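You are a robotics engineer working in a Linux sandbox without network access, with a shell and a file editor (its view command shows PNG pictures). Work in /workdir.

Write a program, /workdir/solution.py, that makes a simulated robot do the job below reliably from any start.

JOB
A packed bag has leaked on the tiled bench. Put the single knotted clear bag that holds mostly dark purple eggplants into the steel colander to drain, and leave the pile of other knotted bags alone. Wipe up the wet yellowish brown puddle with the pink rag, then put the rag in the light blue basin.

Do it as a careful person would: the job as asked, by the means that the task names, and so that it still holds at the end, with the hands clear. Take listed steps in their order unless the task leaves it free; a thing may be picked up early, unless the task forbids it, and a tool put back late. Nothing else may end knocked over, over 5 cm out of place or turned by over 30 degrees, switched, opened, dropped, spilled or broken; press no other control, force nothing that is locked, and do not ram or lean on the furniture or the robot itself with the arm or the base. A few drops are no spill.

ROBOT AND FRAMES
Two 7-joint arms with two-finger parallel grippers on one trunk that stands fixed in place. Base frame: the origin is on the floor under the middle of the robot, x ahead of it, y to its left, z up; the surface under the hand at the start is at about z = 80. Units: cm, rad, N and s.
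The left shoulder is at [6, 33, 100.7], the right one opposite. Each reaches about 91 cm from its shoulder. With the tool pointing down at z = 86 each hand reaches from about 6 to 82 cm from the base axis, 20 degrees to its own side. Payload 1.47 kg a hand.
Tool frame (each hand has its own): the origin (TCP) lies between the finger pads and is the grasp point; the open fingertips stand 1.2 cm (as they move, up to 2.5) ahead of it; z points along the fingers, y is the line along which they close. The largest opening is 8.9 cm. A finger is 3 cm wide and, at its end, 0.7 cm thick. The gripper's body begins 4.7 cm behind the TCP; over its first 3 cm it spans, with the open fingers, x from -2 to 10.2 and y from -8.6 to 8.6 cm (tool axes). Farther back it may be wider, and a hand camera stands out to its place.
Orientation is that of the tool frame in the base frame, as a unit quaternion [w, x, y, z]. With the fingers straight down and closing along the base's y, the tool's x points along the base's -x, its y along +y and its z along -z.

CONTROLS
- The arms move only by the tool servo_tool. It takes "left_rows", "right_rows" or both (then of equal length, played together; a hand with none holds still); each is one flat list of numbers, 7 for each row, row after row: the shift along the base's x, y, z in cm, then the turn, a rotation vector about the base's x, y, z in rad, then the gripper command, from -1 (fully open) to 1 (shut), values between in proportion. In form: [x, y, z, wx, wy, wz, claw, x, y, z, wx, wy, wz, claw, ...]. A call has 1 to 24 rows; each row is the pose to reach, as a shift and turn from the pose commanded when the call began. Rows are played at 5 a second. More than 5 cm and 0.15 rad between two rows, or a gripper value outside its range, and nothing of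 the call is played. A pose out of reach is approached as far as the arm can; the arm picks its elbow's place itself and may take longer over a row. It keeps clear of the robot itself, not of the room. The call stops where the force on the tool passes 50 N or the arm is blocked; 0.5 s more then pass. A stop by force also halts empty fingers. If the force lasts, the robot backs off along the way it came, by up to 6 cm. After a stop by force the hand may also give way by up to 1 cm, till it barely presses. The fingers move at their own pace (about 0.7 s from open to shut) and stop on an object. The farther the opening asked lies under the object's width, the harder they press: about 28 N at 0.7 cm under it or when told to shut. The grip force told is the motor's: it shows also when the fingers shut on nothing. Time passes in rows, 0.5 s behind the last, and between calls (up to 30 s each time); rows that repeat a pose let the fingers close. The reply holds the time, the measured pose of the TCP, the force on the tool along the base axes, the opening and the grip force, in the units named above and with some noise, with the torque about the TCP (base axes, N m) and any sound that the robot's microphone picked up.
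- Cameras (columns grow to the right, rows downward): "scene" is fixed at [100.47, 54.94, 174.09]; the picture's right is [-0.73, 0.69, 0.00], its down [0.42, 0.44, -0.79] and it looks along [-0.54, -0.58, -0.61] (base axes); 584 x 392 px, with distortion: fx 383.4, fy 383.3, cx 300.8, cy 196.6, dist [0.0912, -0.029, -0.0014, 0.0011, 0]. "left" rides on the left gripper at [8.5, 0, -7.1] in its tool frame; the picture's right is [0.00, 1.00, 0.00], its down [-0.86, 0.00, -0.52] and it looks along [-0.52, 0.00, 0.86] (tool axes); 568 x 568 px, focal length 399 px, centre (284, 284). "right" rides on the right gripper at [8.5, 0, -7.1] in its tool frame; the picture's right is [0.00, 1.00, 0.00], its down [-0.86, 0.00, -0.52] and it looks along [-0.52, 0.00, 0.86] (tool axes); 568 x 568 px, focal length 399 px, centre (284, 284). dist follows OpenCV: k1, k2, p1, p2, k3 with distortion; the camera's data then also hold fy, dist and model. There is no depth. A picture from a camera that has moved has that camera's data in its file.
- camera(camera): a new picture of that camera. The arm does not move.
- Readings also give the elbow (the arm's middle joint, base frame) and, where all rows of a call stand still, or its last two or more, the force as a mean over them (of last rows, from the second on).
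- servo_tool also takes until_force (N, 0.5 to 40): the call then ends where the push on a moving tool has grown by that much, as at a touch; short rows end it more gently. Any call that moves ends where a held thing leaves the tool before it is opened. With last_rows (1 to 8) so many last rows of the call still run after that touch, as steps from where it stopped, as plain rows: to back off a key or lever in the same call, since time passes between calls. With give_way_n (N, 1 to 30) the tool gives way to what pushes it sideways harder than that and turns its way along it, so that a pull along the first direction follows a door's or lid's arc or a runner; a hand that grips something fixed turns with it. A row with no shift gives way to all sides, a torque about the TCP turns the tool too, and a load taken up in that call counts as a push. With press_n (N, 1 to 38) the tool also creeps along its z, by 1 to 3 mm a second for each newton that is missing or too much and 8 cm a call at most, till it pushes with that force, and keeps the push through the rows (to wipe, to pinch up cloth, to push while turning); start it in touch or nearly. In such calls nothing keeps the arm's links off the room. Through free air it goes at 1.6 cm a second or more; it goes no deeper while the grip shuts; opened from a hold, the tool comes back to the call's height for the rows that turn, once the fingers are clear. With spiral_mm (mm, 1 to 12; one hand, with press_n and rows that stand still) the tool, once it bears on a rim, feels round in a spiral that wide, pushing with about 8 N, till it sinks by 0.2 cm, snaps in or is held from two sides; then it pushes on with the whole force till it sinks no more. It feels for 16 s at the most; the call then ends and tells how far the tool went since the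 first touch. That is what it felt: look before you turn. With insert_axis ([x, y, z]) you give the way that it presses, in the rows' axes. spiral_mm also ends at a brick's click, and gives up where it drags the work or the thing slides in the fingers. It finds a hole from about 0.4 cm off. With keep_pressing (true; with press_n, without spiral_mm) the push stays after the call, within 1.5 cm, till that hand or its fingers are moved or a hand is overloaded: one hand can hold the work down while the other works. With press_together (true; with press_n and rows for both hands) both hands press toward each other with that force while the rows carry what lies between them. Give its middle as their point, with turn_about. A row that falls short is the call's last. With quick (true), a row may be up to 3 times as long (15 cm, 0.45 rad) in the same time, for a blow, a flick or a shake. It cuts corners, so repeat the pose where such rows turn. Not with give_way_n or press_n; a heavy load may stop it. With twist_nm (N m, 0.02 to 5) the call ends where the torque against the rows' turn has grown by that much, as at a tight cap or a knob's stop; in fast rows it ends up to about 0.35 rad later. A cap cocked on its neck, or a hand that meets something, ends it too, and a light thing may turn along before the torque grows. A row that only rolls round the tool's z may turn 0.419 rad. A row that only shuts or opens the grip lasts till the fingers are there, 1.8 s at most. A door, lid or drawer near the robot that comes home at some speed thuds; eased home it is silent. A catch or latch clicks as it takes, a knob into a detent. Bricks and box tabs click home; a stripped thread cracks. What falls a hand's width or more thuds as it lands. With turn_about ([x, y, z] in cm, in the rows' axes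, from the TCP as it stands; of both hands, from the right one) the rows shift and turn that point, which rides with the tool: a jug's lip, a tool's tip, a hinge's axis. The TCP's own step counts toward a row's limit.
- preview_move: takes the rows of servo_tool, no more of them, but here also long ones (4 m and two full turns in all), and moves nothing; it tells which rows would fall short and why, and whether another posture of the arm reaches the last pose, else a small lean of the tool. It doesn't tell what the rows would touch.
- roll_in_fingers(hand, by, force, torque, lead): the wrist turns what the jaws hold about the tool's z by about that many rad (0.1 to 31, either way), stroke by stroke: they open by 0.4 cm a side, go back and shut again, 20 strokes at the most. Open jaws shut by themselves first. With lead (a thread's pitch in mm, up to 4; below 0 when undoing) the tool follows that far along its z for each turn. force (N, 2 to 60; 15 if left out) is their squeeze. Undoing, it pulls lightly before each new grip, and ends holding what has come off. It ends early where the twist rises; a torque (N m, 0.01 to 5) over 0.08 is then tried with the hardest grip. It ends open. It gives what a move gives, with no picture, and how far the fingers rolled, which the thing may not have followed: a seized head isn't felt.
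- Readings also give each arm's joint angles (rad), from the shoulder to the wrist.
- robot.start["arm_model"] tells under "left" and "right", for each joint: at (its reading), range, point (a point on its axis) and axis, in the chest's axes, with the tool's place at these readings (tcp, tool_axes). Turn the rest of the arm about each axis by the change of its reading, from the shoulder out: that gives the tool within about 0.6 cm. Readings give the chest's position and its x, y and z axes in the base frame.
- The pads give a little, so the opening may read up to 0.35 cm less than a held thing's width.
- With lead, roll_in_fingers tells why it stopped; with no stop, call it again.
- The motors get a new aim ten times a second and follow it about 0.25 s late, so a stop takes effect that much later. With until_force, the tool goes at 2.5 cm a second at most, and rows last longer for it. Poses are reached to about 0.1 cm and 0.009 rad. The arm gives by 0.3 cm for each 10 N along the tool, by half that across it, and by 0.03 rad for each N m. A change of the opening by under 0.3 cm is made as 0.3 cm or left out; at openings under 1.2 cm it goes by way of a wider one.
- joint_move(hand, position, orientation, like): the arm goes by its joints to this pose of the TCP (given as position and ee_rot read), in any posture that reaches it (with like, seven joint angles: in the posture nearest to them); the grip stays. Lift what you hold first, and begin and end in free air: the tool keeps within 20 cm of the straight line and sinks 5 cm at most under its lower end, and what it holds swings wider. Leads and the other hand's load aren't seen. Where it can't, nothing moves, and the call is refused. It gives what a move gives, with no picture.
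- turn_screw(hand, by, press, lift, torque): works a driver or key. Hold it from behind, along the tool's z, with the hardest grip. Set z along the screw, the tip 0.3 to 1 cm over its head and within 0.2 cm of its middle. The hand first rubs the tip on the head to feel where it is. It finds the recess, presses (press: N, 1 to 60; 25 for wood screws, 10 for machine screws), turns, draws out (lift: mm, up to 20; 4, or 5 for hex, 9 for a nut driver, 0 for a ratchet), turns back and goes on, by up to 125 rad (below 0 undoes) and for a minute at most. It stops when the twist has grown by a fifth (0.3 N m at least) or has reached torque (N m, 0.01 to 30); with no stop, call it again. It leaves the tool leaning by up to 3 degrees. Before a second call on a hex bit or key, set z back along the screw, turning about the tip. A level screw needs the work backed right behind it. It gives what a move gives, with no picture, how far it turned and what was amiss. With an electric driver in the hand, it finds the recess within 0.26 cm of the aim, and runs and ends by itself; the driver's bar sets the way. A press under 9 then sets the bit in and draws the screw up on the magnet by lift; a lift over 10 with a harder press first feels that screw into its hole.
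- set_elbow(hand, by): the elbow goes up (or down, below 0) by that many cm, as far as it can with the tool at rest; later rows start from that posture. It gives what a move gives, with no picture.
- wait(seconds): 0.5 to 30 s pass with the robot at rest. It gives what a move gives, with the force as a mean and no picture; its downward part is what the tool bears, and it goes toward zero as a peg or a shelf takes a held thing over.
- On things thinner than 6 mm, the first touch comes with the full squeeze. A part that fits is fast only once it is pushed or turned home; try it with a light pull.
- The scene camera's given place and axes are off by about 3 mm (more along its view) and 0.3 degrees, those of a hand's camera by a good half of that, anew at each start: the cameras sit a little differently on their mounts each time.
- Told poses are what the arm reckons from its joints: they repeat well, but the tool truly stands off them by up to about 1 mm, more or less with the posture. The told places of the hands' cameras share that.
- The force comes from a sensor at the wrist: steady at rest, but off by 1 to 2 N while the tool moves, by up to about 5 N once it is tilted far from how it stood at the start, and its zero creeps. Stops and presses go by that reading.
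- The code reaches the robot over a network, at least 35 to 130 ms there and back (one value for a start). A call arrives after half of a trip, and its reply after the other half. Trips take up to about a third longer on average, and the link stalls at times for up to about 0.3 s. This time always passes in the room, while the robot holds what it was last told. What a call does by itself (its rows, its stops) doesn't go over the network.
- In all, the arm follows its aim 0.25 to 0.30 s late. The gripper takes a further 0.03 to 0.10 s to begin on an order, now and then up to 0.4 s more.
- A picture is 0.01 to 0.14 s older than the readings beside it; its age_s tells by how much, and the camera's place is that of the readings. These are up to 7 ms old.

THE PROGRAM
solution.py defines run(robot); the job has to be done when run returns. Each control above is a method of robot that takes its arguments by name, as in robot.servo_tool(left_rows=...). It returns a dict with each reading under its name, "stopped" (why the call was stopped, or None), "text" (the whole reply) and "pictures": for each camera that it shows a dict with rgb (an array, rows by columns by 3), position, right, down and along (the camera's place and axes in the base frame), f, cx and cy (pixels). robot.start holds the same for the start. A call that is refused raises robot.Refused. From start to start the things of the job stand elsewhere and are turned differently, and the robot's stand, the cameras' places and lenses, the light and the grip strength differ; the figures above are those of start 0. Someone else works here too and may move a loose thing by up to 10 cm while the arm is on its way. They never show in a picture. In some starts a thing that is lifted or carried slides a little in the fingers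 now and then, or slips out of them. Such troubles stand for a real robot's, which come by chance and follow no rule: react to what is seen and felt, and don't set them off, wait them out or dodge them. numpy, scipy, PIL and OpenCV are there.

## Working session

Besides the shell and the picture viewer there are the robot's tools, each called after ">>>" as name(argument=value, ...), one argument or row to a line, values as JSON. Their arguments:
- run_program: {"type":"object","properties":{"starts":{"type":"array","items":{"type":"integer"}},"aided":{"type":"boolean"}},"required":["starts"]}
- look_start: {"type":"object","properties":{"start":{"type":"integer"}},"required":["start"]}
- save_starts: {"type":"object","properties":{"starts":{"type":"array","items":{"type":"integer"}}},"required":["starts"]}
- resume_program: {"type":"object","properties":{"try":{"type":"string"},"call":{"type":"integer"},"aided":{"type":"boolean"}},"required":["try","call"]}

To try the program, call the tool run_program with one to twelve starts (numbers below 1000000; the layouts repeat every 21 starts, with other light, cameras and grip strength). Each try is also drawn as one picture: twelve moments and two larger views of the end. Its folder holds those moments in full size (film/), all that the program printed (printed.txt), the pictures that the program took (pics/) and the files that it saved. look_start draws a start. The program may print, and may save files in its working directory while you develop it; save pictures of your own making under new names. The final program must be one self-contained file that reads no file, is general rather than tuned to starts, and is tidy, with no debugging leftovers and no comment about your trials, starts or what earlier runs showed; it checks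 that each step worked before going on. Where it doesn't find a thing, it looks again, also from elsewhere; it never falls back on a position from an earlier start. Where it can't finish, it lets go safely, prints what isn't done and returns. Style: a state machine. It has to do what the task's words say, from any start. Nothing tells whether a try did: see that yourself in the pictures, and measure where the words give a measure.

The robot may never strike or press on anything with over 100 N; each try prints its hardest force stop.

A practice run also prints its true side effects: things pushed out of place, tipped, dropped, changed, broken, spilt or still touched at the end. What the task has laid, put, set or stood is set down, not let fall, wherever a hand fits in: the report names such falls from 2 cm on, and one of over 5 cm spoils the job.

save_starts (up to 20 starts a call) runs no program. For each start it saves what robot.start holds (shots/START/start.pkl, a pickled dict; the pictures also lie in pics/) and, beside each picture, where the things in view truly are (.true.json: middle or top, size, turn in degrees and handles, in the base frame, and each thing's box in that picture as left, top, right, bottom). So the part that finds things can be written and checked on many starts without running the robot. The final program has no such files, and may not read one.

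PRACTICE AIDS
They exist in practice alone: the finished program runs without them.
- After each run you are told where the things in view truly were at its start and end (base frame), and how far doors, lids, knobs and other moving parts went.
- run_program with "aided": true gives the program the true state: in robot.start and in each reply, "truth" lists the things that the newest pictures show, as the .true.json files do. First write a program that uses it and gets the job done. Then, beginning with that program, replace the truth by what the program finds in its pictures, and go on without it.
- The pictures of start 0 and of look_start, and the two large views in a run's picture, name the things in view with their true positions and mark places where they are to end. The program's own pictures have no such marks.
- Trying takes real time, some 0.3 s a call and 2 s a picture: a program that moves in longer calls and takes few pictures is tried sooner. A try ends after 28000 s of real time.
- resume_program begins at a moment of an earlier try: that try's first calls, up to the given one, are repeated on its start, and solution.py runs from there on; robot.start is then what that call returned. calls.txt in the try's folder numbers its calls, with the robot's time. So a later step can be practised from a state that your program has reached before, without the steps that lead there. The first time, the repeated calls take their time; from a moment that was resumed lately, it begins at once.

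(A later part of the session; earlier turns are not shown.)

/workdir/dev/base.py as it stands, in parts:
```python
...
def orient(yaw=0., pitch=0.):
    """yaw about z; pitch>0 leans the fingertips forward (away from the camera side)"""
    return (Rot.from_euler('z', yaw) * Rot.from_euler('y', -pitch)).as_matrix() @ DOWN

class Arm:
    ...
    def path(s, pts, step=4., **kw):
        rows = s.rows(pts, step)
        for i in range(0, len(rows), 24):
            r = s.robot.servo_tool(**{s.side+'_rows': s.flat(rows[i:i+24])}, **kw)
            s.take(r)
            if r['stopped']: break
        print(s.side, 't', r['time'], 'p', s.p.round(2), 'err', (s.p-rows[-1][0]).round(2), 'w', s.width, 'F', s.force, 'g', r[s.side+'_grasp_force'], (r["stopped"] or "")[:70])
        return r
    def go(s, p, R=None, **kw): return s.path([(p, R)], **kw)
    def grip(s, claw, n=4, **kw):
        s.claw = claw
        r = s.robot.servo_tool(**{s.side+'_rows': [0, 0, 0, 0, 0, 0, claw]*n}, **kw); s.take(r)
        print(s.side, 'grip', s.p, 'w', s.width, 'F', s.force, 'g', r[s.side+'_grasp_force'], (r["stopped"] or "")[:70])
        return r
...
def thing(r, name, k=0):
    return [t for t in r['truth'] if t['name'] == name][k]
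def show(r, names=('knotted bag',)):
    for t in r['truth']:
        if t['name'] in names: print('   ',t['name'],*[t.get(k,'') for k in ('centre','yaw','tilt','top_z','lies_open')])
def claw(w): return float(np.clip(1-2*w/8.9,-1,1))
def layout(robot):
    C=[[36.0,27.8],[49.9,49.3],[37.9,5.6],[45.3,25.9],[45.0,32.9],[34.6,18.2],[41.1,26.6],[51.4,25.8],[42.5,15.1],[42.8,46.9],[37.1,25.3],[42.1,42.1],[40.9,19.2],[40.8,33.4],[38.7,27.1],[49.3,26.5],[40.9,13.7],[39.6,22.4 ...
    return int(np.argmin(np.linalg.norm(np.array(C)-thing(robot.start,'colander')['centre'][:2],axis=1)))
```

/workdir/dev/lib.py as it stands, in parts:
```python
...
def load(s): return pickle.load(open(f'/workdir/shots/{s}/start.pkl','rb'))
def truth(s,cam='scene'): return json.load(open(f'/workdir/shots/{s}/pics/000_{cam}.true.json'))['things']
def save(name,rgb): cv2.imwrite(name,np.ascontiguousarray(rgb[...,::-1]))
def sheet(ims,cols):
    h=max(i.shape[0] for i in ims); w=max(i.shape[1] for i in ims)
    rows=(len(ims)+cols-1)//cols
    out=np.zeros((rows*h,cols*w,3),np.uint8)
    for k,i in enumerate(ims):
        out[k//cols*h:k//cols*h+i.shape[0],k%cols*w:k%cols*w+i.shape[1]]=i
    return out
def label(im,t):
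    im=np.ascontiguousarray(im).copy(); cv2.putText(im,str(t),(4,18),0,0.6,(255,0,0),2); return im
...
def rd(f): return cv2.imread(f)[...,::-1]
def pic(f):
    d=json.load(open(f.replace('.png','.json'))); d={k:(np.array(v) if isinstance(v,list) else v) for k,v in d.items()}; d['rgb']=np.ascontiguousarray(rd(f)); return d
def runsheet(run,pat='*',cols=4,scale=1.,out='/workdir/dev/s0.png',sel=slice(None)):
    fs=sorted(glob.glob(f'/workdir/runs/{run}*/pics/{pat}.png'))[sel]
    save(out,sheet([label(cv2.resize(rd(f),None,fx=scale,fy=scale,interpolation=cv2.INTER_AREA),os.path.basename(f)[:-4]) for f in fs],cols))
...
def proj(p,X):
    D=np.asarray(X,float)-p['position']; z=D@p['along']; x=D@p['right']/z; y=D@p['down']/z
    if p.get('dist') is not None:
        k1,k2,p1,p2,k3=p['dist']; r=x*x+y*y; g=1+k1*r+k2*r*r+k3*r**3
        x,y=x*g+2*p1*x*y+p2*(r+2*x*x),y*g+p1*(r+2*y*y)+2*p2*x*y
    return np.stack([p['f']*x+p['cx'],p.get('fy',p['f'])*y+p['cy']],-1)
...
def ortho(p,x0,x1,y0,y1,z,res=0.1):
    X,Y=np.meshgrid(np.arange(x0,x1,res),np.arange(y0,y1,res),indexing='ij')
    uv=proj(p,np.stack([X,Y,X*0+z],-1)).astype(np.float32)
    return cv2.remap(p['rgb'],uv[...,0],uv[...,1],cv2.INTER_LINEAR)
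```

View /workdir/runs/005_start6/film.png

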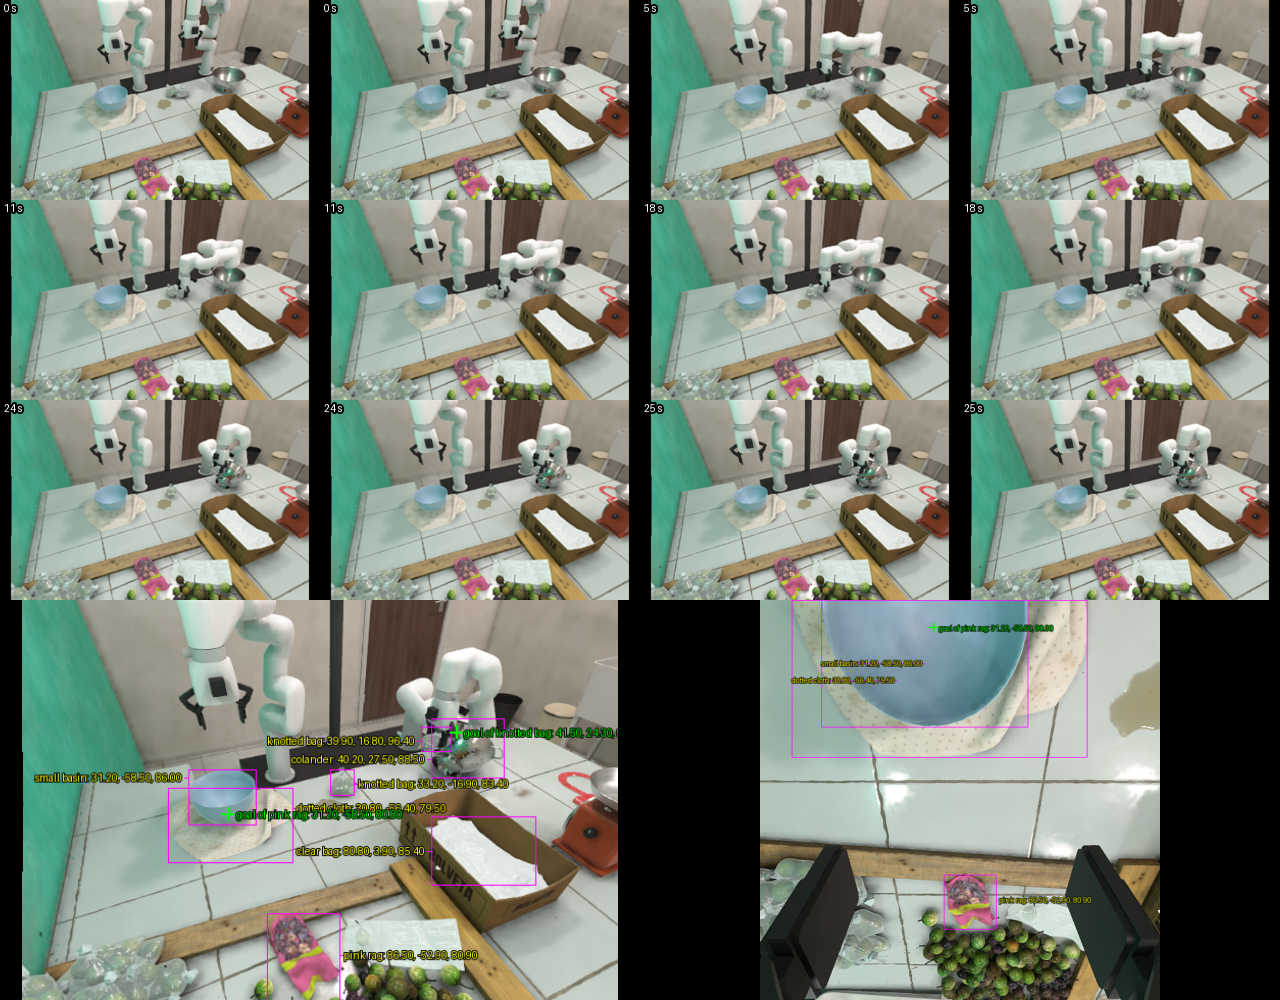

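```bash
cd /workdir/dev; python3 -c "
from lib import *
runsheet('005_start6',pat='*_left',cols=4,scale=0.7,sel=slice(1,5))"
```

```text
(no output)
```

View /workdir/dev/s0.png

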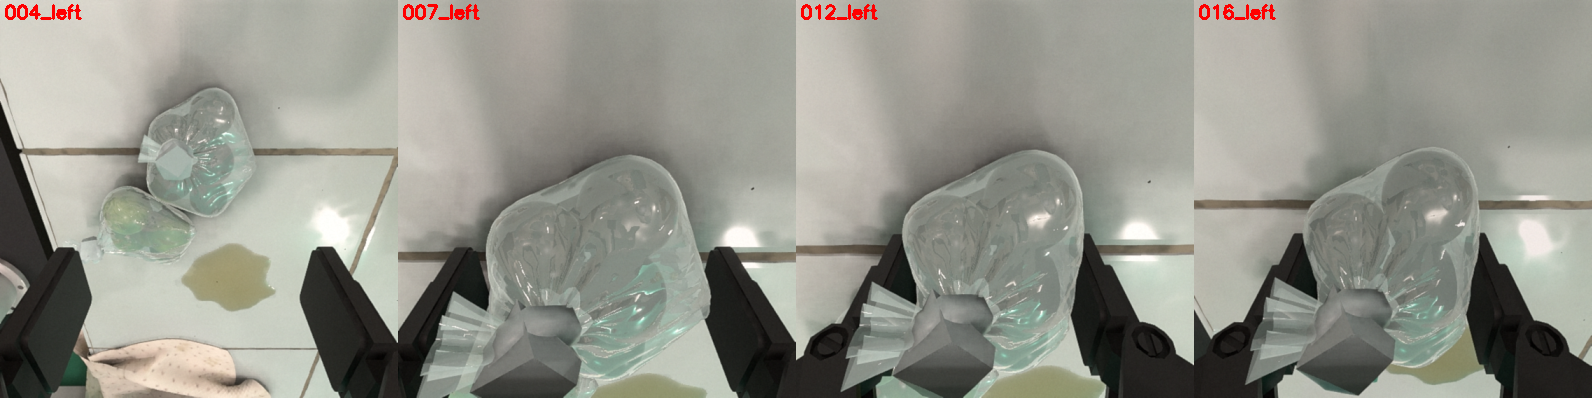

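```bash
cd /workdir/dev; python3 -c "
from lib import *
ims=[]
p=load(2)['pictures']['right']
for (x0,x1,y0,y1) in ((26,52,-48,-20),):
    o=ortho(p,x0,x1,y0,y1,80,0.05).copy()
    for x in range(x0,x1,2): cv2.putText(o,str(x),(0,(x-x0)*20+4),0,0.4,(255,0,0)); o[(x-x0)*20,::4]=(255,0,0)
    for y in range(y0,y1,2): cv2.putText(o,str(y),((y-y0)*20-10,12),0,0.4,(255,0,0)); o[::4,(y-y0)*20]=(255,0,0)
    ims.append(o)
p=pic('/workdir/runs/004_start2/pics/055_right.png')
for (x0,x1,y0,y1) in ((74,100,-76,-48),):
    o=ortho(p,x0,x1,y0,y1,81,0.05).copy()
    for x in range(x0,x1,2): cv2.putText(o,str(x),(0,(x-x0)*20+4),0,0.4,(255,0,0)); o[(x-x0)*20,::4]=(255,0,0)
    for y in range(y0,y1,2): cv2.putText(o,str(y),((y-y0)*20-10,12),0,0.4,(255,0,0)); o[::4,(y-y0)*20]=(255,0,0)
    ims.append(o)
save('s0.png',sheet(ims,2))"
```

```text
(no output)
```

View /workdir/dev/s0.png

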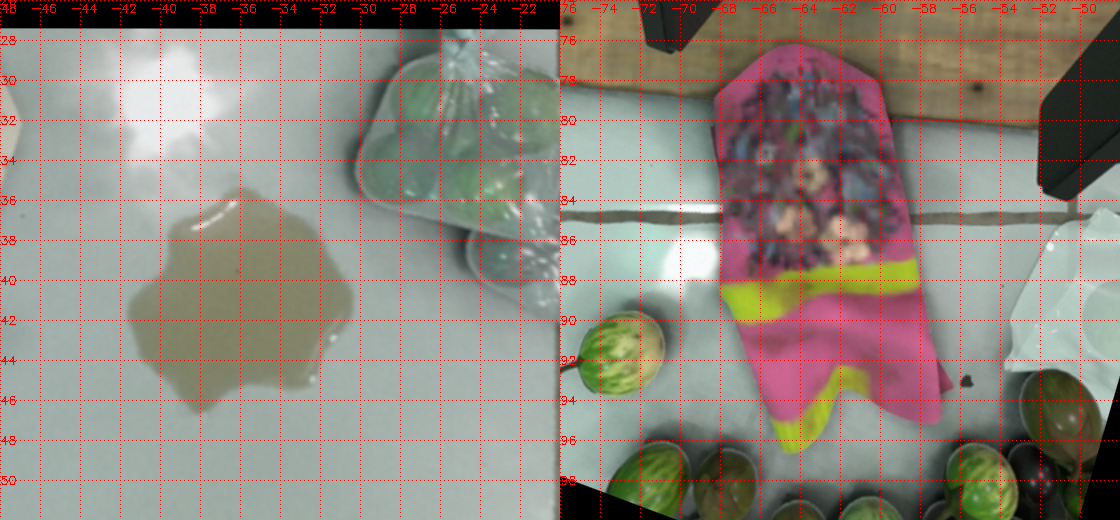

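```bash
cd /workdir; cat dev/base.py > solution.py; cat >> solution.py <<'E'
def run(robot):
    L, Rr = Arm(robot,'left'), Arm(robot,'right')
    bag = np.array([t for t in robot.start['truth'] if t['name']=='knotted bag' and t['centre'][0]>36][0]['centre'])
    col = np.array(thing(robot.start,'colander')['centre'])
    rag = np.array(thing(robot.start,'pink rag')['centre'])
    bas = np.array(thing(robot.start,'small basin')['centre'])
    v = {2:0,3:1}[layout(robot)]
    Rr.path([([45,-50,118],orient(1.5)),([50,-55,118],orient(2.8))])
    k = bag+[-0.4,0.6,0]; R=orient(1.57); z=82.8
    L.go([k[0],k[1],108],R); L.go([k[0],k[1],94],R); show(robot.camera(camera='left')); L.go([k[0],k[1],88]); 
    L.go([k[0],k[1],z],step=0.5,until_force=8); show(robot.camera(camera='left'))
    for w in (7.5,5.5): L.grip(claw(w),2)
    L.go([k[0],k[1],z+5],step=0.7); show(robot.camera(camera='left'))
    t = col+k-bag
    L.go([k[0],k[1],z+15],step=2); L.go([t[0],t[1],z+15],step=3)
    L.go([t[0],t[1],z+6],step=2); L.go([t[0],t[1],z+1],step=.4,until_force=2); show(robot.camera(camera='left'))
    L.grip(-1); L.go(L.p+[0,0,18]); show(robot.camera(camera='left'))
    L.go([35,40,115])
    yaw = np.arctan2(rag[1]+33, rag[0]-6)
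    pit = 0.7 if v==0 else 0.6
    R = orient(np.pi+yaw*0.7,-pit); g = rag+[-1.5,0,0]
    Rr.claw = claw([7,8.9][v])
    Rr.go([72,rag[1]+2,102],R); Rr.go([g[0]-2,g[1],88]); Rr.go([g[0]-1.2,g[1],85]); 
    Rr.go([g[0]-1.2,g[1],80.5],step=0.4,until_force=4); show(robot.camera(camera='right'),['pink rag'])
    Rr.grip(1,6,press_n=6); show(robot.camera(camera='right'),['pink rag'])
    Rr.go(Rr.p+[-3,0,8],step=1.5); show(robot.camera(camera='right'),['pink rag'])
    Rr.go([70,g[1]+5,102],step=2.5)
    pud = np.array([41,bag[1]-16.1,80])
    Rr.go(pud+[2,-1,24],orient(np.pi),step=3); show(robot.camera(camera='scene'),['pink rag']); robot.camera(camera='right')
    Rr.go(pud+[2,-1,6],step=2); Rr.go(pud+[2,-1,2],step=0.4,until_force=3); show(robot.camera(camera='scene'),['pink rag']); robot.camera(camera='right')
    z=Rr.p[2]-80
    Rr.path([(pud+[2,-4,z],None),(pud+[2,3,z],None),(pud+[8,3,z],None)],step=1,press_n=5); show(robot.camera(camera='scene'),['pink rag']); robot.camera(camera='right')
    Rr.go(Rr.p+[0,0,18]); show(robot.camera(camera='scene'),['pink rag']); robot.camera(camera='right')
E
```

```text
(no output)
```

>>> run_program(
  starts=[2,3],
  aided=true,
)

```text
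start 2: the program ran to its end; ended at 70 s after 43 calls; force stops 0; side effects: rag is still touched; picture: runs/006_start2/film.png
truly, at the start (base frame, cm): knotted bag middle [37.8, -19.9, 83.4], turned -89.0 degrees; colander middle [37.9, 5.6, 86.2], turned 117.0 degrees; pink rag middle [86.5, -62.9, 80.9], its own corners [[79.8, -59.3, 80.1], [80.3, -68.7, 80.1], [94.8, -65.4, 80.1], [93.6, -56.1, 80.1]], 46% lying open; small basin middle [33.7, -68.1, 86.0], turned 45.0 degrees; knotted bag middle [32.2, -27.0, 83.9], turned -82.0 degrees
truly, at the end (base frame, cm): knotted bag middle [37.5, 5.4, 84.6]; colander middle [37.9, 5.6, 86.2], turned 117.0 degrees; pink rag middle [48.7, -33.0, 95.6], its own corners [[43.3, -33.7, 100.3], [43.4, -32.8, 96.8], [50.1, -33.1, 85.8], [49.3, -32.9, 86.9]], 14% lying open; small basin middle [33.7, -68.1, 86.0], turned 45.0 degrees; knotted bag middle [33.2, -26.9, 83.4], turned -99.0 degrees; clear bag middle [81.0, -10.0, 86.0], its own corners [[70.5, -0.8, 85.4], [66.8, -10.6, 85.8], [91.9, -18.9, 86.4], [94.8, -8.3, 86.1]], 95% lying open; clear bag middle [85.1, -14.9, 85.8], its own corners [[72.0, -8.6, 85.6], [71.4, -19.7, 85.6], [97.7, -20.5, 87.6], [98.4, -10.9, 85.8]], 97% lying open; welded bag block middle [82.5, -11.5, 84.2], turned -88.0 degrees; cardboard box middle [81.6, -9.7, 86.8], turned -90.0 degrees; welded bag block middle [82.1, -11.7, 81.8], turned -90.0 degrees; clear bag middle [80.8, -6.1, 85.4], its own corners [[66.3, -4.0, 85.6], [69.2, -14.8, 85.7], [95.1, -8.2, 85.4], [92.2, 2.3, 83.8]], 99% lying open

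    knotted bag [37.7, -19.7, 86.5]   90.9 
    knotted bag [33.2, -26.9, 83.4] -99.0 0  
left t 22.1 p [ 37.46 -19.28  97.72] err [ 0.06  0.02 -0.08] w 6.34 F [-0.1  0.4 -1.2] g 22.7 
left t 24.6 p [37.41  6.24 97.8 ] err [-0.09  0.04  0.  ] w 6.34 F [ 0.2  0.  -1.5] g 22.7 
left t 26.3 p [37.53  6.14 88.84] err [ 0.03 -0.06  0.04] w 6.34 F [-0.2  0.1 -0.9] g 22.4 
left t 29.0 p [37.51  6.16 85.62] err [ 0.01 -0.04  1.82] w 6.34 F [0.2 0.  0.3] g 22.7 stopped in row 10 (left hand): the force on the tool changed by as muc
    knotted bag [37.9, 5.7, 84.7]   89.1 
    knotted bag [33.2, -26.9, 83.4] -99.0 0  
left grip [37.55  6.15 85.51] w 8.89 F [0. 0. 0.] g 0.0 
left t 32.6 p [ 37.5    6.23 103.52] err [-0.05  0.08  0.01] w 8.89 F [ 0.2  0.1 -0.3] g 0.1 
    knotted bag [37.5, 5.4, 84.6]   88.9 
    knotted bag [33.2, -26.9, 83.4] -99.0 0  
left t 36.0 p [ 35.1   39.91 115.01] err [ 0.1  -0.09  0.01] w 8.89 F [0.2 0.2 0. ] g 0.1 
right t 38.2 p [ 71.92 -60.89 101.9 ] err [-0.08  0.01 -0.1 ] w 6.98 F [ 0.  -0.2 -0.1] g 0.0 
right t 39.9 p [ 83.07 -63.09  88.41] err [ 0.07 -0.19  0.41] w 6.98 F [ 0.2 -0.5  1.6] g 0.0 
right t 40.8 p [ 83.83 -62.88  85.23] err [0.03 0.02 0.23] w 6.98 F [0.1 0.  2. ] g 0.1 
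right t 43.0 p [ 83.72 -62.77  82.65] err [-0.08  0.13  2.15] w 6.98 F [ 0.3 -0.1  1.2] g 0.5 stopped in row 8 (right hand): the force on the tool changed by as muc
    pink rag [86.5, -62.9, 80.7]   82.3 0.47
right grip [ 84.13 -62.96  83.03] w 0.4 F [-0.8  0.2  6.9] g 5.8 
    pink rag [87.3, -62.8, 81.0]   84.5 0.31
right t 51.9 p [ 80.99 -62.83  90.12] err [-0.14  0.13 -0.91] w 0.32 F [-0.2 -0.5 -0.2] g 4.5 
    pink rag [83.4, -63.0, 86.0]   91.5 0.23
right t 54.3 p [ 70.06 -58.03 102.1 ] err [ 0.06 -0.13  0.1 ] w 0.32 F [ 0.3  0.3 -0.1] g 4.8 
right t 57.4 p [ 42.91 -36.92 103.99] err [-0.09  0.08 -0.01] w 0.32 F [ 0.  -0.1  0. ] g 4.0 
    pink rag [42.6, -36.7, 99.0]   108.2 0.15
right t 60.2 p [ 43.08 -37.    85.98] err [ 0.08  0.   -0.02] w 0.32 F [0.1 0.1 0.4] g 3.9 
right t 62.8 p [ 43.06 -36.95  83.05] err [0.06 0.05 1.05] w 0.32 F [0.1 0.1 1.7] g 3.8 stopped in row 10 (right hand): the force on the tool changed by as mu
    pink rag [43.2, -36.6, 81.7]   87.3 0.18
right t 67.2 p [ 48.91 -33.12  82.85] err [-0.09 -0.12 -0.2 ] w 0.32 F [-1.9  0.2  4.6] g 4.1 
    pink rag [49.0, -32.9, 81.4]   87.0 0.18
right t 69.1 p [ 48.91 -33.13 100.63] err [ 0.   -0.01 -0.22] w 0.32 F [ 0.1 -0.5 -0.1] g 4.3 
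    pink rag [48.7, -33.0, 95.6]   104.8 0.14

start 3: the program ran to its end; ended at 70 s after 43 calls; force stops 0; side effects: rag is still touched; picture: runs/006_start3/film.png
truly, at the start (base frame, cm): knotted bag middle [37.8, -9.9, 83.4], turned -89.0 degrees; colander middle [45.3, 25.9, 86.2], turned 86.0 degrees; pink rag middle [86.5, -52.9, 80.9], its own corners [[79.8, -49.4, 80.1], [80.3, -58.7, 80.1], [94.8, -55.4, 80.1], [93.6, -46.1, 80.1]], 46% lying open; small basin middle [51.7, -49.1, 86.0], turned 116.0 degrees; knotted bag middle [32.2, -17.0, 83.9], turned -82.0 degrees; dotted cloth middle [52.6, -50.9, 80.6], its own corners [[44.9, -69.2, 80.1], [31.4, -43.3, 80.1], [59.4, -29.4, 80.1], [71.4, -58.3, 82.3]], 83% lying open
truly, at the end (base frame, cm): knotted bag middle [44.7, 26.0, 84.6]; colander middle [45.3, 25.9, 86.2], turned 86.0 degrees; pink rag middle [49.6, -23.0, 96.4], its own corners [[44.5, -21.7, 99.8], [44.9, -22.8, 98.1], [51.2, -22.5, 86.6], [49.9, -21.4, 87.3]], 15% lying open; small basin middle [51.7, -49.1, 86.0], turned 116.0 degrees; knotted bag middle [33.1, -16.7, 83.4], turned -98.0 degrees; dotted cloth middle [52.6, -50.9, 80.6], its own corners [[44.9, -69.2, 80.1], [31.4, -43.3, 80.1], [59.4, -29.4, 80.1], [71.4, -58.3, 82.3]], 83% lying open; clear bag middle [81.0, 0.0, 86.0], its own corners [[70.5, 9.2, 85.4], [66.8, -0.6, 85.8], [91.9, -8.9, 86.4], [94.8, 1.7, 86.1]], 95% lying open; clear bag middle [85.1, -4.9, 85.8], its own corners [[72.0, 1.4, 85.6], [71.4, -9.7, 85.6], [97.6, -10.5, 87.6], [98.4, -0.9, 85.8]], 97% lying open; welded bag block middle [82.5, -1.6, 84.2], turned -89.0 degrees; cardboard box middle [81.6, 0.3, 86.8], turned -90.0 degrees; welded bag block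 middle [82.1, -1.8, 81.8], turned -90.0 degrees; clear bag middle [80.8, 3.9, 85.4], its own corners [[66.3, 6.0, 85.6], [69.2, -4.9, 85.7], [95.1, 1.8, 85.4], [92.2, 12.2, 83.8]], 99% lying open
41] w 6.24 F [-0.2  0.  -1.2] g 24.7 
    knotted bag [37.7, -9.2, 86.2]   90.9 
    knotted bag [33.1, -16.7, 83.4] -98.0 0  
left t 22.4 p [37.3  -9.26 97.82] err [-0.1   0.04  0.02] w 6.24 F [-0.3  0.1 -0.9] g 24.3 
left t 25.7 p [44.94 26.42 97.77] err [ 0.04 -0.08 -0.03] w 6.21 F [-0.3 -0.2 -1.3] g 23.7 
left t 27.3 p [44.97 26.63 88.81] err [0.07 0.13 0.01] w 6.21 F [ 0.   0.2 -1.2] g 23.1 
left t 29.8 p [44.94 26.49 86.01] err [ 0.04 -0.01  2.21] w 6.21 F [-0.2  0.5  0.4] g 23.8 stopped in row 9 (left hand): the force on the tool changed by as much
    knotted bag [45.3, 26.3, 84.8]   89.4 
    knotted bag [33.1, -16.7, 83.4] -98.0 0  
left grip [44.9  26.49 85.95] w 8.9 F [ 0.   0.2 -0.1] g 0.0 
left t 33.5 p [ 44.83  26.49 103.97] err [-0.07  0.    0.02] w 8.9 F [ 0.3  0.  -0.7] g 0.0 
    knotted bag [44.7, 26.0, 84.6]   88.9 
left t 35.5 p [ 35.03  40.04 114.91] err [ 0.03  0.04 -0.09] w 8.9 F [0.2 0.1 0. ] g 0.1 
right t 38.4 p [ 72.03 -50.98 102.12] err [ 0.03 -0.08  0.12] w 8.9 F [ 0.3 -0.2  0.7] g 0.0 
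right t 40.2 p [ 82.94 -52.79  87.86] err [-0.06  0.11 -0.14] w 8.9 F [ 0.1 -0.1 -0.3] g 0.1 
right t 41.9 p [ 83.9  -52.96  85.17] err [ 0.1  -0.06  0.17] w 8.9 F [ 0.  -0.2  0.5] g 0.1 
right t 44.7 p [ 83.86 -52.91  82.03] err [ 0.06 -0.01  1.53] w 8.9 F [0.  0.1 1.5] g 0.0 stopped in row 11 (right hand): the force on the tool changed by as mu
    pink rag [86.6, -52.9, 80.8]   82.4 0.45
right grip [ 83.8  -53.01  83.03] w 0.45 F [ 0.9 -1.1  7.9] g 27.6 
    pink rag [86.9, -52.7, 81.1]   83.6 0.28
right t 51.9 p [ 80.63 -52.88  90.02] err [-0.17  0.13 -1.01] w 0.38 F [0.2 0.  0.6] g 27.4 
    pink rag [83.0, -52.9, 86.7]   90.6 0.21
right t 54.3 p [ 69.99 -47.87 102.02] err [-0.01  0.03  0.02] w 0.38 F [0.1 0.  0.7] g 27.6 
right t 57.4 p [ 42.93 -27.02 104.01] err [-0.07 -0.02  0.01] w 0.38 F [ 0.2 -0.3  0.2] g 27.6 
    pink rag [43.6, -26.9, 99.8]   107.5 0.16
right t 60.3 p [ 43.09 -26.96  85.98] err [ 0.09  0.04 -0.02] w 0.38 F [0.3 0.  0. ] g 28.4 
right t 62.9 p [ 43.04 -27.01  83.18] err [ 0.04 -0.01  1.18] w 0.38 F [ 0.  -0.1  1.8] g 28.0 stopped in row 9 (right hand): the force on the tool changed by as muc
    pink rag [43.9, -26.5, 81.5]   86.6 0.21
right t 67.0 p [ 48.92 -23.05  82.93] err [-0.08 -0.05 -0.25] w 0.38 F [-1.7  0.3  5. ] g 28.4 
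    pink rag [49.3, -23.2, 81.4]   86.4 0.21
right t 69.2 p [ 48.99 -22.99 100.86] err [ 0.07  0.06 -0.07] w 0.38 F [ 0.  -0.2 -0.1] g 28.1 
    pink rag [49.6, -23.2, 96.4]   104.3 0.15
```

```bash
cd /workdir/dev; python3 -c "
from lib import *
ims=[]
for r in ('006_start2','006_start3'):
    fs=sorted(glob.glob(f'/workdir/runs/{r}/pics/*_right.png'))[1:]
    fs=[fs[i] for i in (1,2,3,4,6)]
    ims+=[label(cv2.resize(rd(f),(340,340),interpolation=cv2.INTER_AREA),os.path.basename(f)) for f in fs]
    fs=sorted(glob.glob(f'/workdir/runs/{r}/pics/*_scene.png'))
    for f in fs:
        p=pic(f); uv=proj(p,[42,-36 if r[-1]=='2' else -26,85]); ims.append(label(cv2.resize(cv2.getRectSubPix(p['rgb'],(113,113),tuple(uv)),(340,340),interpolation=cv2.INTER_CUBIC),os.path.basename(f)))
save('s0.png',sheet(ims,5))"
```

```text
(no output)
```

View /workdir/dev/s0.png

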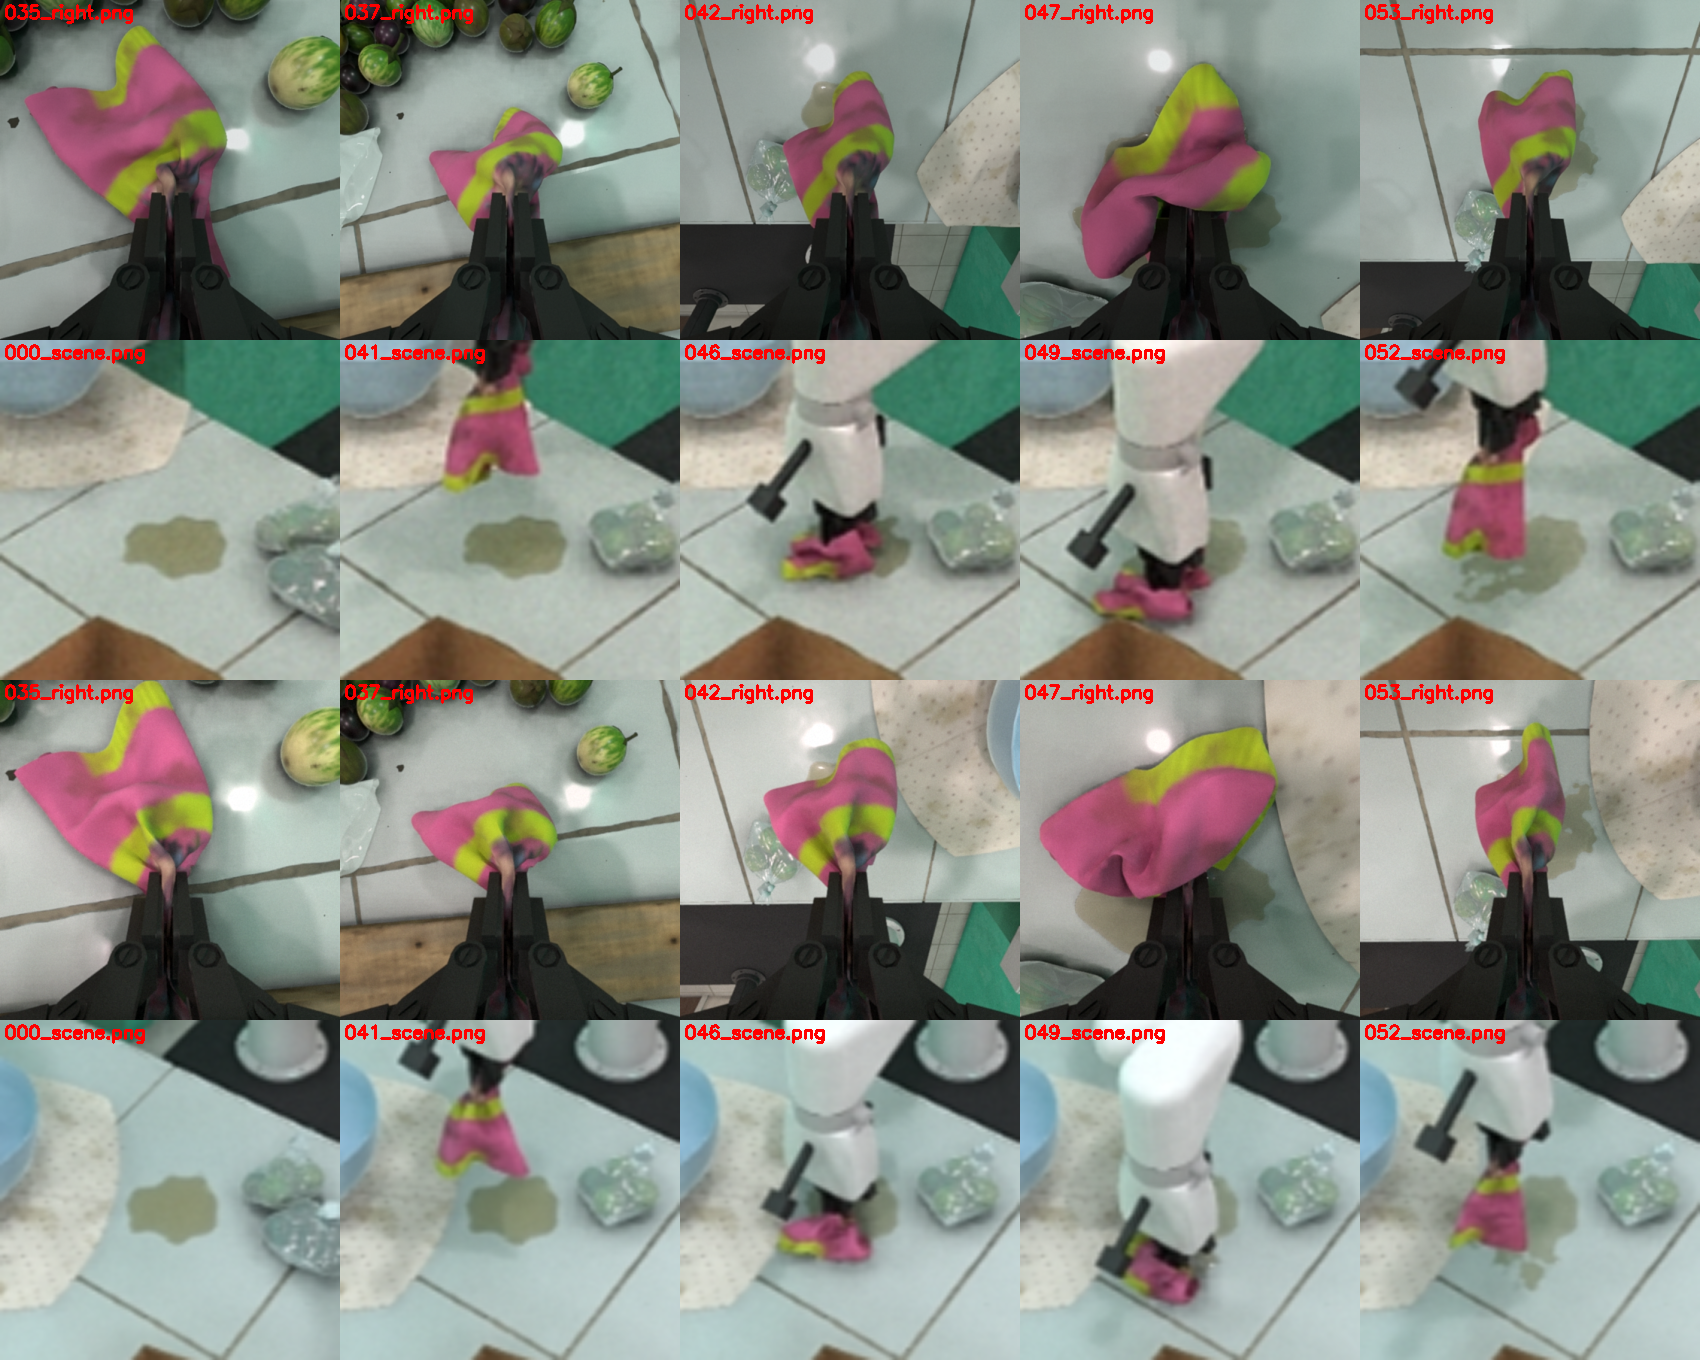

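```bash
cd /workdir; sed -n '26,36p' runs/006_start3/calls.txt; cat >> dev/base.py <<'E'
CAM = np.array([8.5, 0, -7.1]); LOOK = np.array([-0.52, 0, 0.854]); LOOK /= np.linalg.norm(LOOK)
def view_pose(eye, target, yaw):
    R = orient(yaw); d = np.array(target, float)-eye; d /= np.linalg.norm(d)
    R = Rot.align_vectors([d], [R @ LOOK])[0].as_matrix() @ R
    return np.array(eye, float) - R @ CAM, R
E
cat dev/base.py > solution.py; cat >> solution.py <<'E'
def run(robot):
    L, Rr = Arm(robot,'left'), Arm(robot,'right')
    pud = np.array([41,-26,80.])
    L.go([38,15,112], orient(0.3))
    L.go(*view_pose(pud+[-6,24,30], pud+[2,0,0], 0.3))
    def peek():
        Rr.go(Rr.p+[0,0,14],step=3); Rr.go(pud+[8,-14,26]); robot.camera(camera='left')
    robot.camera(camera='left')
    for rep in range(4):
        Rr.go(pud+[-3,-4,16],step=3); Rr.go(pud+[-3,-4,5],step=2); Rr.go(pud+[-3,-4,2],step=0.4,until_force=3)
        z=Rr.p[2]-80
        if rep==0:
            robot.camera(camera='left'); robot.wait(seconds=5); peek(); continue
        pts=[]
        for i,x in enumerate((-4,-2,0,2,4)):
            for y in ((-4.5,4.5) if i%2==0 else (4.5,-4.5)): pts.append((pud+[x,y,z],None))
        Rr.path(pts,step=1,press_n=5); robot.camera(camera='left')
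        peek()
E
```

```text
26 49.1 s servo_tool
27 49.2 s camera
28 51.9 s servo_tool
29 52.1 s camera
30 54.3 s servo_tool
31 57.4 s servo_tool
32 57.5 s camera
33 57.6 s camera
34 60.3 s servo_tool
35 62.9 s servo_tool
36 63.0 s camera
```

>>> resume_program(
  try="006_start3",
  call=31,
  aided=true,
)

```text
start 3: the program ran to its end; ended at 147 s after 41 calls; force stops 0; side effects: rag is still touched; picture: runs/007_start3/film.png
truly, at the start (base frame, cm): knotted bag middle [37.8, -9.9, 83.4], turned -89.0 degrees; colander middle [45.3, 25.9, 86.2], turned 86.0 degrees; pink rag middle [86.5, -52.9, 80.9], its own corners [[79.8, -49.4, 80.1], [80.3, -58.7, 80.1], [94.8, -55.4, 80.1], [93.6, -46.1, 80.1]], 46% lying open; small basin middle [51.7, -49.1, 86.0], turned 116.0 degrees; knotted bag middle [32.2, -17.0, 83.9], turned -82.0 degrees; dotted cloth middle [52.6, -50.9, 80.6], its own corners [[44.9, -69.2, 80.1], [31.4, -43.3, 80.1], [59.4, -29.4, 80.1], [71.4, -58.3, 82.3]], 83% lying open
truly, at the end (base frame, cm): knotted bag middle [44.7, 26.0, 84.6]; colander middle [45.3, 25.9, 86.2], turned 86.0 degrees; pink rag middle [49.4, -39.6, 101.5], its own corners [[44.2, -39.4, 104.9], [44.8, -40.1, 103.3], [50.6, -39.5, 91.9], [49.3, -39.4, 92.6]], 12% lying open; small basin middle [51.7, -49.1, 86.0], turned 116.0 degrees; knotted bag middle [31.5, -15.7, 83.0]; dotted cloth middle [52.6, -50.9, 80.6], its own corners [[44.9, -69.2, 80.1], [31.4, -43.4, 80.1], [59.4, -29.4, 80.1], [71.4, -58.3, 82.3]], 83% lying open; weathered board middle [74.8, -62.7, 80.8], turned -95.0 degrees; clear bag middle [81.0, 0.0, 86.0], its own corners [[70.5, 9.2, 85.4], [66.8, -0.6, 85.8], [91.9, -8.9, 86.4], [94.8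, 1.7, 86.1]], 95% lying open
0.  -0.1] g 0.2 
right t 64.3 p [ 38.03 -30.02  96.07] err [ 0.03 -0.02  0.07] w 0.38 F [ 0.5 -0.3  0.2] g 27.6 
right t 66.2 p [ 37.98 -29.93  84.9 ] err [-0.02  0.07 -0.1 ] w 0.38 F [ 0.  -0.2  0.6] g 28.1 
right t 68.3 p [ 38.13 -29.98  83.17] err [0.13 0.02 1.17] w 0.38 F [-0.1 -0.2  1.7] g 28.7 stopped in row 7 (right hand): the force on the tool changed by as muc
right t 75.8 p [ 37.99 -30.02  97.19] err [-0.14 -0.04  0.02] w 0.38 F [ 0.2  0.  -0.1] g 27.8 
right t 77.4 p [ 49.11 -40.02 106.01] err [ 0.11 -0.02  0.01] w 0.38 F [0.1 0.  0.7] g 27.4 
right t 79.7 p [ 37.86 -29.94  95.98] err [-0.14  0.06 -0.02] w 0.38 F [ 0.3 -0.1  0.2] g 27.6 
right t 81.5 p [ 38.04 -30.02  84.93] err [ 0.04 -0.02 -0.07] w 0.38 F [ 0.2 -0.3  0.7] g 28.0 
right t 83.6 p [ 38.16 -30.01  83.28] err [ 0.16 -0.01  1.28] w 0.38 F [0.1 0.  1.9] g 27.8 stopped in row 7 (right hand): the force on the tool changed by as muc
right t 96.9 p [ 45.03 -21.44  82.99] err [ 0.03  0.06 -0.29] w 0.38 F [ 0.3 -2.1  5.1] g 28.2 
right t 98.8 p [ 44.98 -21.42  96.79] err [-0.05  0.02 -0.2 ] w 0.38 F [ 0.5 -0.1  0.2] g 27.2 
right t 100.8 p [ 48.99 -39.99 105.99] err [-0.01  0.01 -0.01] w 0.38 F [ 0.1  0.2 -0.1] g 27.7 
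right t 102.8 p [ 38.03 -30.02  96.  ] err [ 0.03 -0.02  0.  ] w 0.38 F [ 0.2 -0.1 -0.1] g 27.5 
right t 104.8 p [ 37.97 -30.01  85.04] err [-0.03 -0.01  0.04] w 0.38 F [ 0.4 -0.3  0.2] g 27.6 
right t 106.8 p [ 38.1  -29.94  83.31] err [0.1  0.06 1.31] w 0.38 F [-0.2 -0.1  2.4] g 28.5 stopped in row 7 (right hand): the force on the tool changed by as muc
right t 119.8 p [ 45.02 -21.53  82.94] err [ 0.02 -0.03 -0.37] w 0.38 F [ 0.  -2.   4.7] g 27.4 
right t 121.6 p [ 44.83 -21.45  96.78] err [-0.19  0.08 -0.16] w 0.38 F [ 0.3 -0.1  0.2] g 28.3 
right t 123.5 p [ 49.1  -40.01 105.93] err [ 0.1  -0.01 -0.07] w 0.38 F [ 0.5 -0.3 -0.2] g 28.0 
right t 125.6 p [ 37.99 -30.01  95.97] err [-0.01 -0.01 -0.03] w 0.38 F [ 0.4 -0.1  0.1] g 28.3 
right t 127.5 p [ 37.99 -30.01  85.  ] err [-0.01 -0.01  0.  ] w 0.38 F [ 0.4 -0.1  0.4] g 28.1 
right t 129.6 p [ 38.06 -30.03  83.1 ] err [ 0.06 -0.03  1.1 ] w 0.38 F [0.4 0.1 1.9] g 28.2 stopped in row 7 (right hand): the force on the tool changed by as muc
right t 142.6 p [ 44.99 -21.5   82.92] err [-0.01  0.   -0.18] w 0.38 F [ 0.3 -2.2  5.2] g 27.9 
right t 144.6 p [ 44.94 -21.38  96.74] err [-0.05  0.12 -0.18] w 0.38 F [ 0.3 -0.1 -0.1] g 28.1 
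right t 146.5 p [ 48.97 -40.   106.03] err [-0.03  0.    0.03] w 0.38 F [0.3 0.1 0.3] g 27.4
```

```bash
cd /workdir/dev; r=$(ls ../runs | tail -1); python3 -c "
from lib import *
fs=sorted(glob.glob('/workdir/runs/$r/pics/*_left.png'))[-9:]
ims=[label(ortho(pic(f),28,54,-39,-13,80,0.075),os.path.basename(f)) for f in fs]
save('s0.png',sheet(ims,5))"
```

```text
(no output)
```

View /workdir/dev/s0.png

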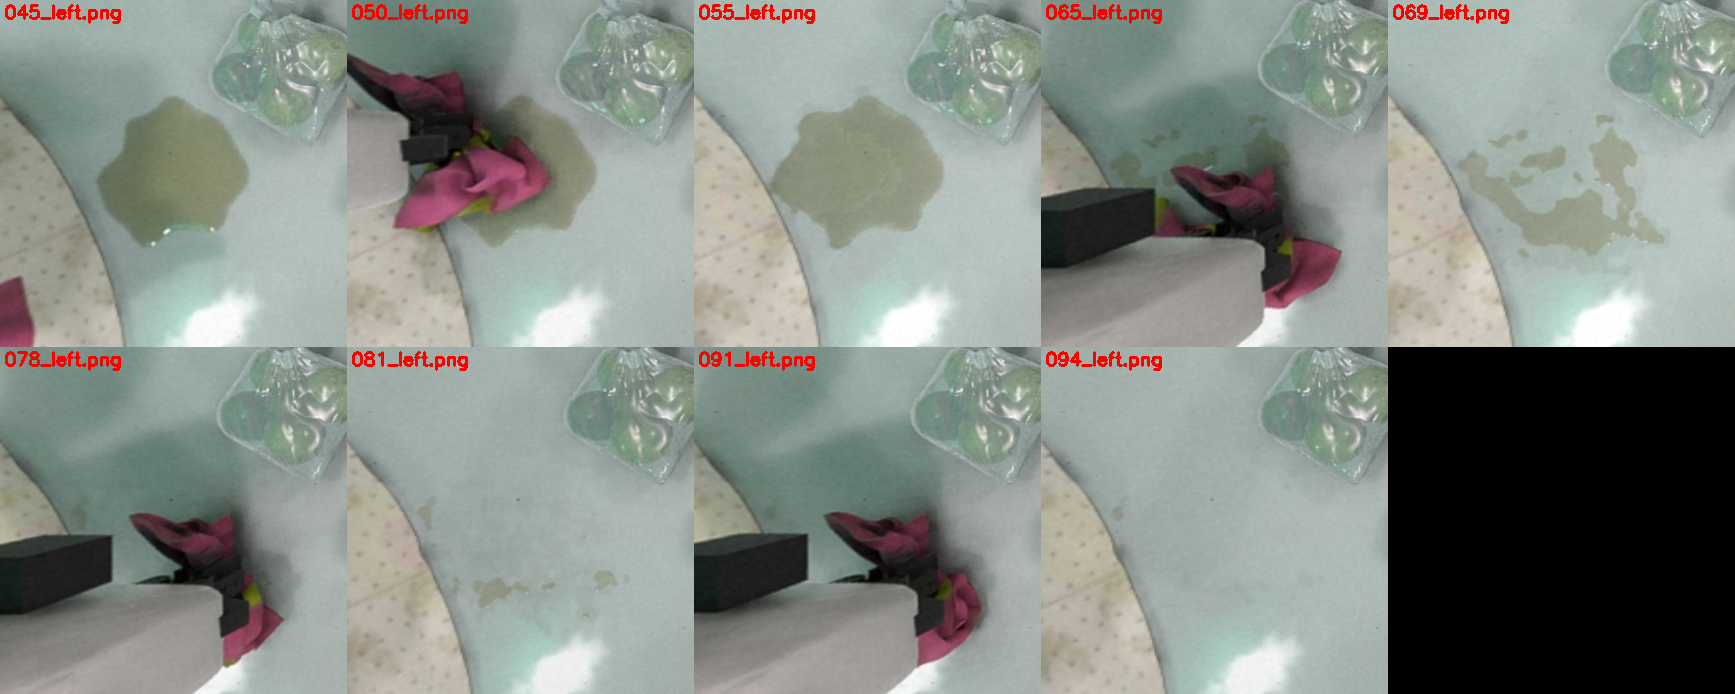

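>>> save_starts(
  starts=[40,41,42,43,44,45,46,47,48,49,50,51,52,53,54,55,56,57,58,59],
)

```text
shots/40: start.pkl, pics/000_scene.true.json, pics/000_right.true.json, pics/000_left.true.json
shots/41: start.pkl, pics/000_scene.true.json, pics/000_right.true.json, pics/000_left.true.json
shots/42: start.pkl, pics/000_scene.true.json, pics/000_right.true.json, pics/000_left.true.json
shots/43: start.pkl, pics/000_scene.true.json, pics/000_right.true.json, pics/000_left.true.json
shots/44: start.pkl, pics/000_scene.true.json, pics/000_right.true.json, pics/000_left.true.json
shots/45: start.pkl, pics/000_scene.true.json, pics/000_right.true.json, pics/000_left.true.json
shots/46: start.pkl, pics/000_scene.true.json, pics/000_right.true.json, pics/000_left.true.json
shots/47: start.pkl, pics/000_scene.true.json, pics/000_right.true.json, pics/000_left.true.json
shots/48: start.pkl, pics/000_scene.true.json, pics/000_right.true.json, pics/000_left.true.json
shots/49: start.pkl, pics/000_scene.true.json, pics/000_right.true.json, pics/000_left.true.json
shots/50: start.pkl, pics/000_scene.true.json, pics/000_right.true.json, pics/000_left.true.json
shots/51: start.pkl, pics/000_scene.true.json, pics/000_right.true.json, pics/000_left.true.json
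shots/52: start.pkl, pics/000_scene.true.json, pics/000_right.true.json, pics/000_left.true.json
shots/53: start.pkl, pics/000_scene.true.json, pics/000_right.true.json, pics/000_left.true.json
shots/54: start.pkl, pics/000_scene.true.json, pics/000_right.true.json, pics/000_left.true.json
shots/55: start.pkl, pics/000_scene.true.json, pics/000_right.true.json, pics/000_left.true.json
shots/56: start.pkl, pics/000_scene.true.json, pics/000_right.true.json, pics/000_left.true.json
shots/57: start.pkl, pics/000_scene.true.json, pics/000_right.true.json, pics/000_left.true.json
shots/58: start.pkl, pics/000_scene.true.json, pics/000_right.true.json, pics/000_left.true.json
shots/59: start.pkl, pics/000_scene.true.json, pics/000_right.true.json, pics/000_left.true.json
```

>>> save_starts(
  starts=[60,61,62,63,64,65,66,67,68,69,70,71,72,73,74,75,76,77,78,79],
)

```text
shots/60: start.pkl, pics/000_scene.true.json, pics/000_right.true.json, pics/000_left.true.json
shots/61: start.pkl, pics/000_scene.true.json, pics/000_right.true.json, pics/000_left.true.json
shots/62: start.pkl, pics/000_scene.true.json, pics/000_right.true.json, pics/000_left.true.json
shots/63: start.pkl, pics/000_scene.true.json, pics/000_right.true.json, pics/000_left.true.json
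shots/64: start.pkl, pics/000_scene.true.json, pics/000_right.true.json, pics/000_left.true.json
shots/65: start.pkl, pics/000_scene.true.json, pics/000_right.true.json, pics/000_left.true.json
shots/66: start.pkl, pics/000_scene.true.json, pics/000_right.true.json, pics/000_left.true.json
shots/67: start.pkl, pics/000_scene.true.json, pics/000_right.true.json, pics/000_left.true.json
shots/68: start.pkl, pics/000_scene.true.json, pics/000_right.true.json, pics/000_left.true.json
shots/69: start.pkl, pics/000_scene.true.json, pics/000_right.true.json, pics/000_left.true.json
shots/70: start.pkl, pics/000_scene.true.json, pics/000_right.true.json, pics/000_left.true.json
shots/71: start.pkl, pics/000_scene.true.json, pics/000_right.true.json, pics/000_left.true.json
shots/72: start.pkl, pics/000_scene.true.json, pics/000_right.true.json, pics/000_left.true.json
shots/73: start.pkl, pics/000_scene.true.json, pics/000_right.true.json, pics/000_left.true.json
shots/74: start.pkl, pics/000_scene.true.json, pics/000_right.true.json, pics/000_left.true.json
shots/75: start.pkl, pics/000_scene.true.json, pics/000_right.true.json, pics/000_left.true.json
shots/76: start.pkl, pics/000_scene.true.json, pics/000_right.true.json, pics/000_left.true.json
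shots/77: start.pkl, pics/000_scene.true.json, pics/000_right.true.json, pics/000_left.true.json
shots/78: start.pkl, pics/000_scene.true.json, pics/000_right.true.json, pics/000_left.true.json
shots/79: start.pkl, pics/000_scene.true.json, pics/000_right.true.json, pics/000_left.true.json
```

```bash
cd /workdir/dev; python3 -c "
from lib import *
ims=[]
for s in range(21):
    d=load(s); by=[t for t in truth(s) if t['name']=='knotted bag' and t['centre'][0]>36][0]['centre'][1]
    ims.append(label(ortho(d['pictures']['scene'],18,68,by-50,by+20,80,0.25),s))
save('s0.png',sheet(ims,6))
for s in range(40,80,3):
    print(s,[(t['name'][:3],t['centre'][:2]) for t in truth(s) if t['name'] in('colander','knotted bag','pink rag')][:3])
"
```

```text
40 [('kno', [37.8, 5.1]), ('col', [43.9, 46.6]), ('pin', [86.5, -37.9])]
43 [('kno', [37.8, 5.1]), ('col', [49.9, 49.3]), ('pin', [86.5, -37.9])]
46 [('kno', [37.8, -9.9]), ('col', [45.0, 32.9]), ('pin', [86.5, -52.9])]
49 [('kno', [37.8, -19.9]), ('col', [51.4, 25.8]), ('pin', [86.5, -62.9])]
52 [('kno', [37.8, -9.9]), ('col', [37.1, 25.3]), ('pin', [86.5, -52.9])]
55 [('kno', [37.8, -9.9]), ('col', [40.8, 33.4]), ('pin', [86.5, -52.9])]
58 [('kno', [37.8, -14.9]), ('col', [40.9, 13.7]), ('pin', [86.5, -57.9])]
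61 [('kno', [37.8, 5.1]), ('col', [43.9, 46.6]), ('pin', [86.5, -37.9])]
64 [('kno', [37.8, 5.1]), ('col', [49.9, 49.3]), ('pin', [86.5, -37.9])]
67 [('kno', [37.8, -9.9]), ('col', [45.0, 32.9]), ('pin', [86.5, -52.9])]
70 [('kno', [37.8, -19.9]), ('col', [51.4, 25.8]), ('pin', [86.5, -62.9])]
73 [('kno', [37.8, -9.9]), ('col', [37.1, 25.3]), ('pin', [86.5, -52.9])]
76 [('kno', [37.8, -9.9]), ('col', [40.8, 33.4]), ('pin', [86.5, -52.9])]
79 [('kno', [37.8, -14.9]), ('col', [40.9, 13.7]), ('pin', [86.5, -57.9])]
```

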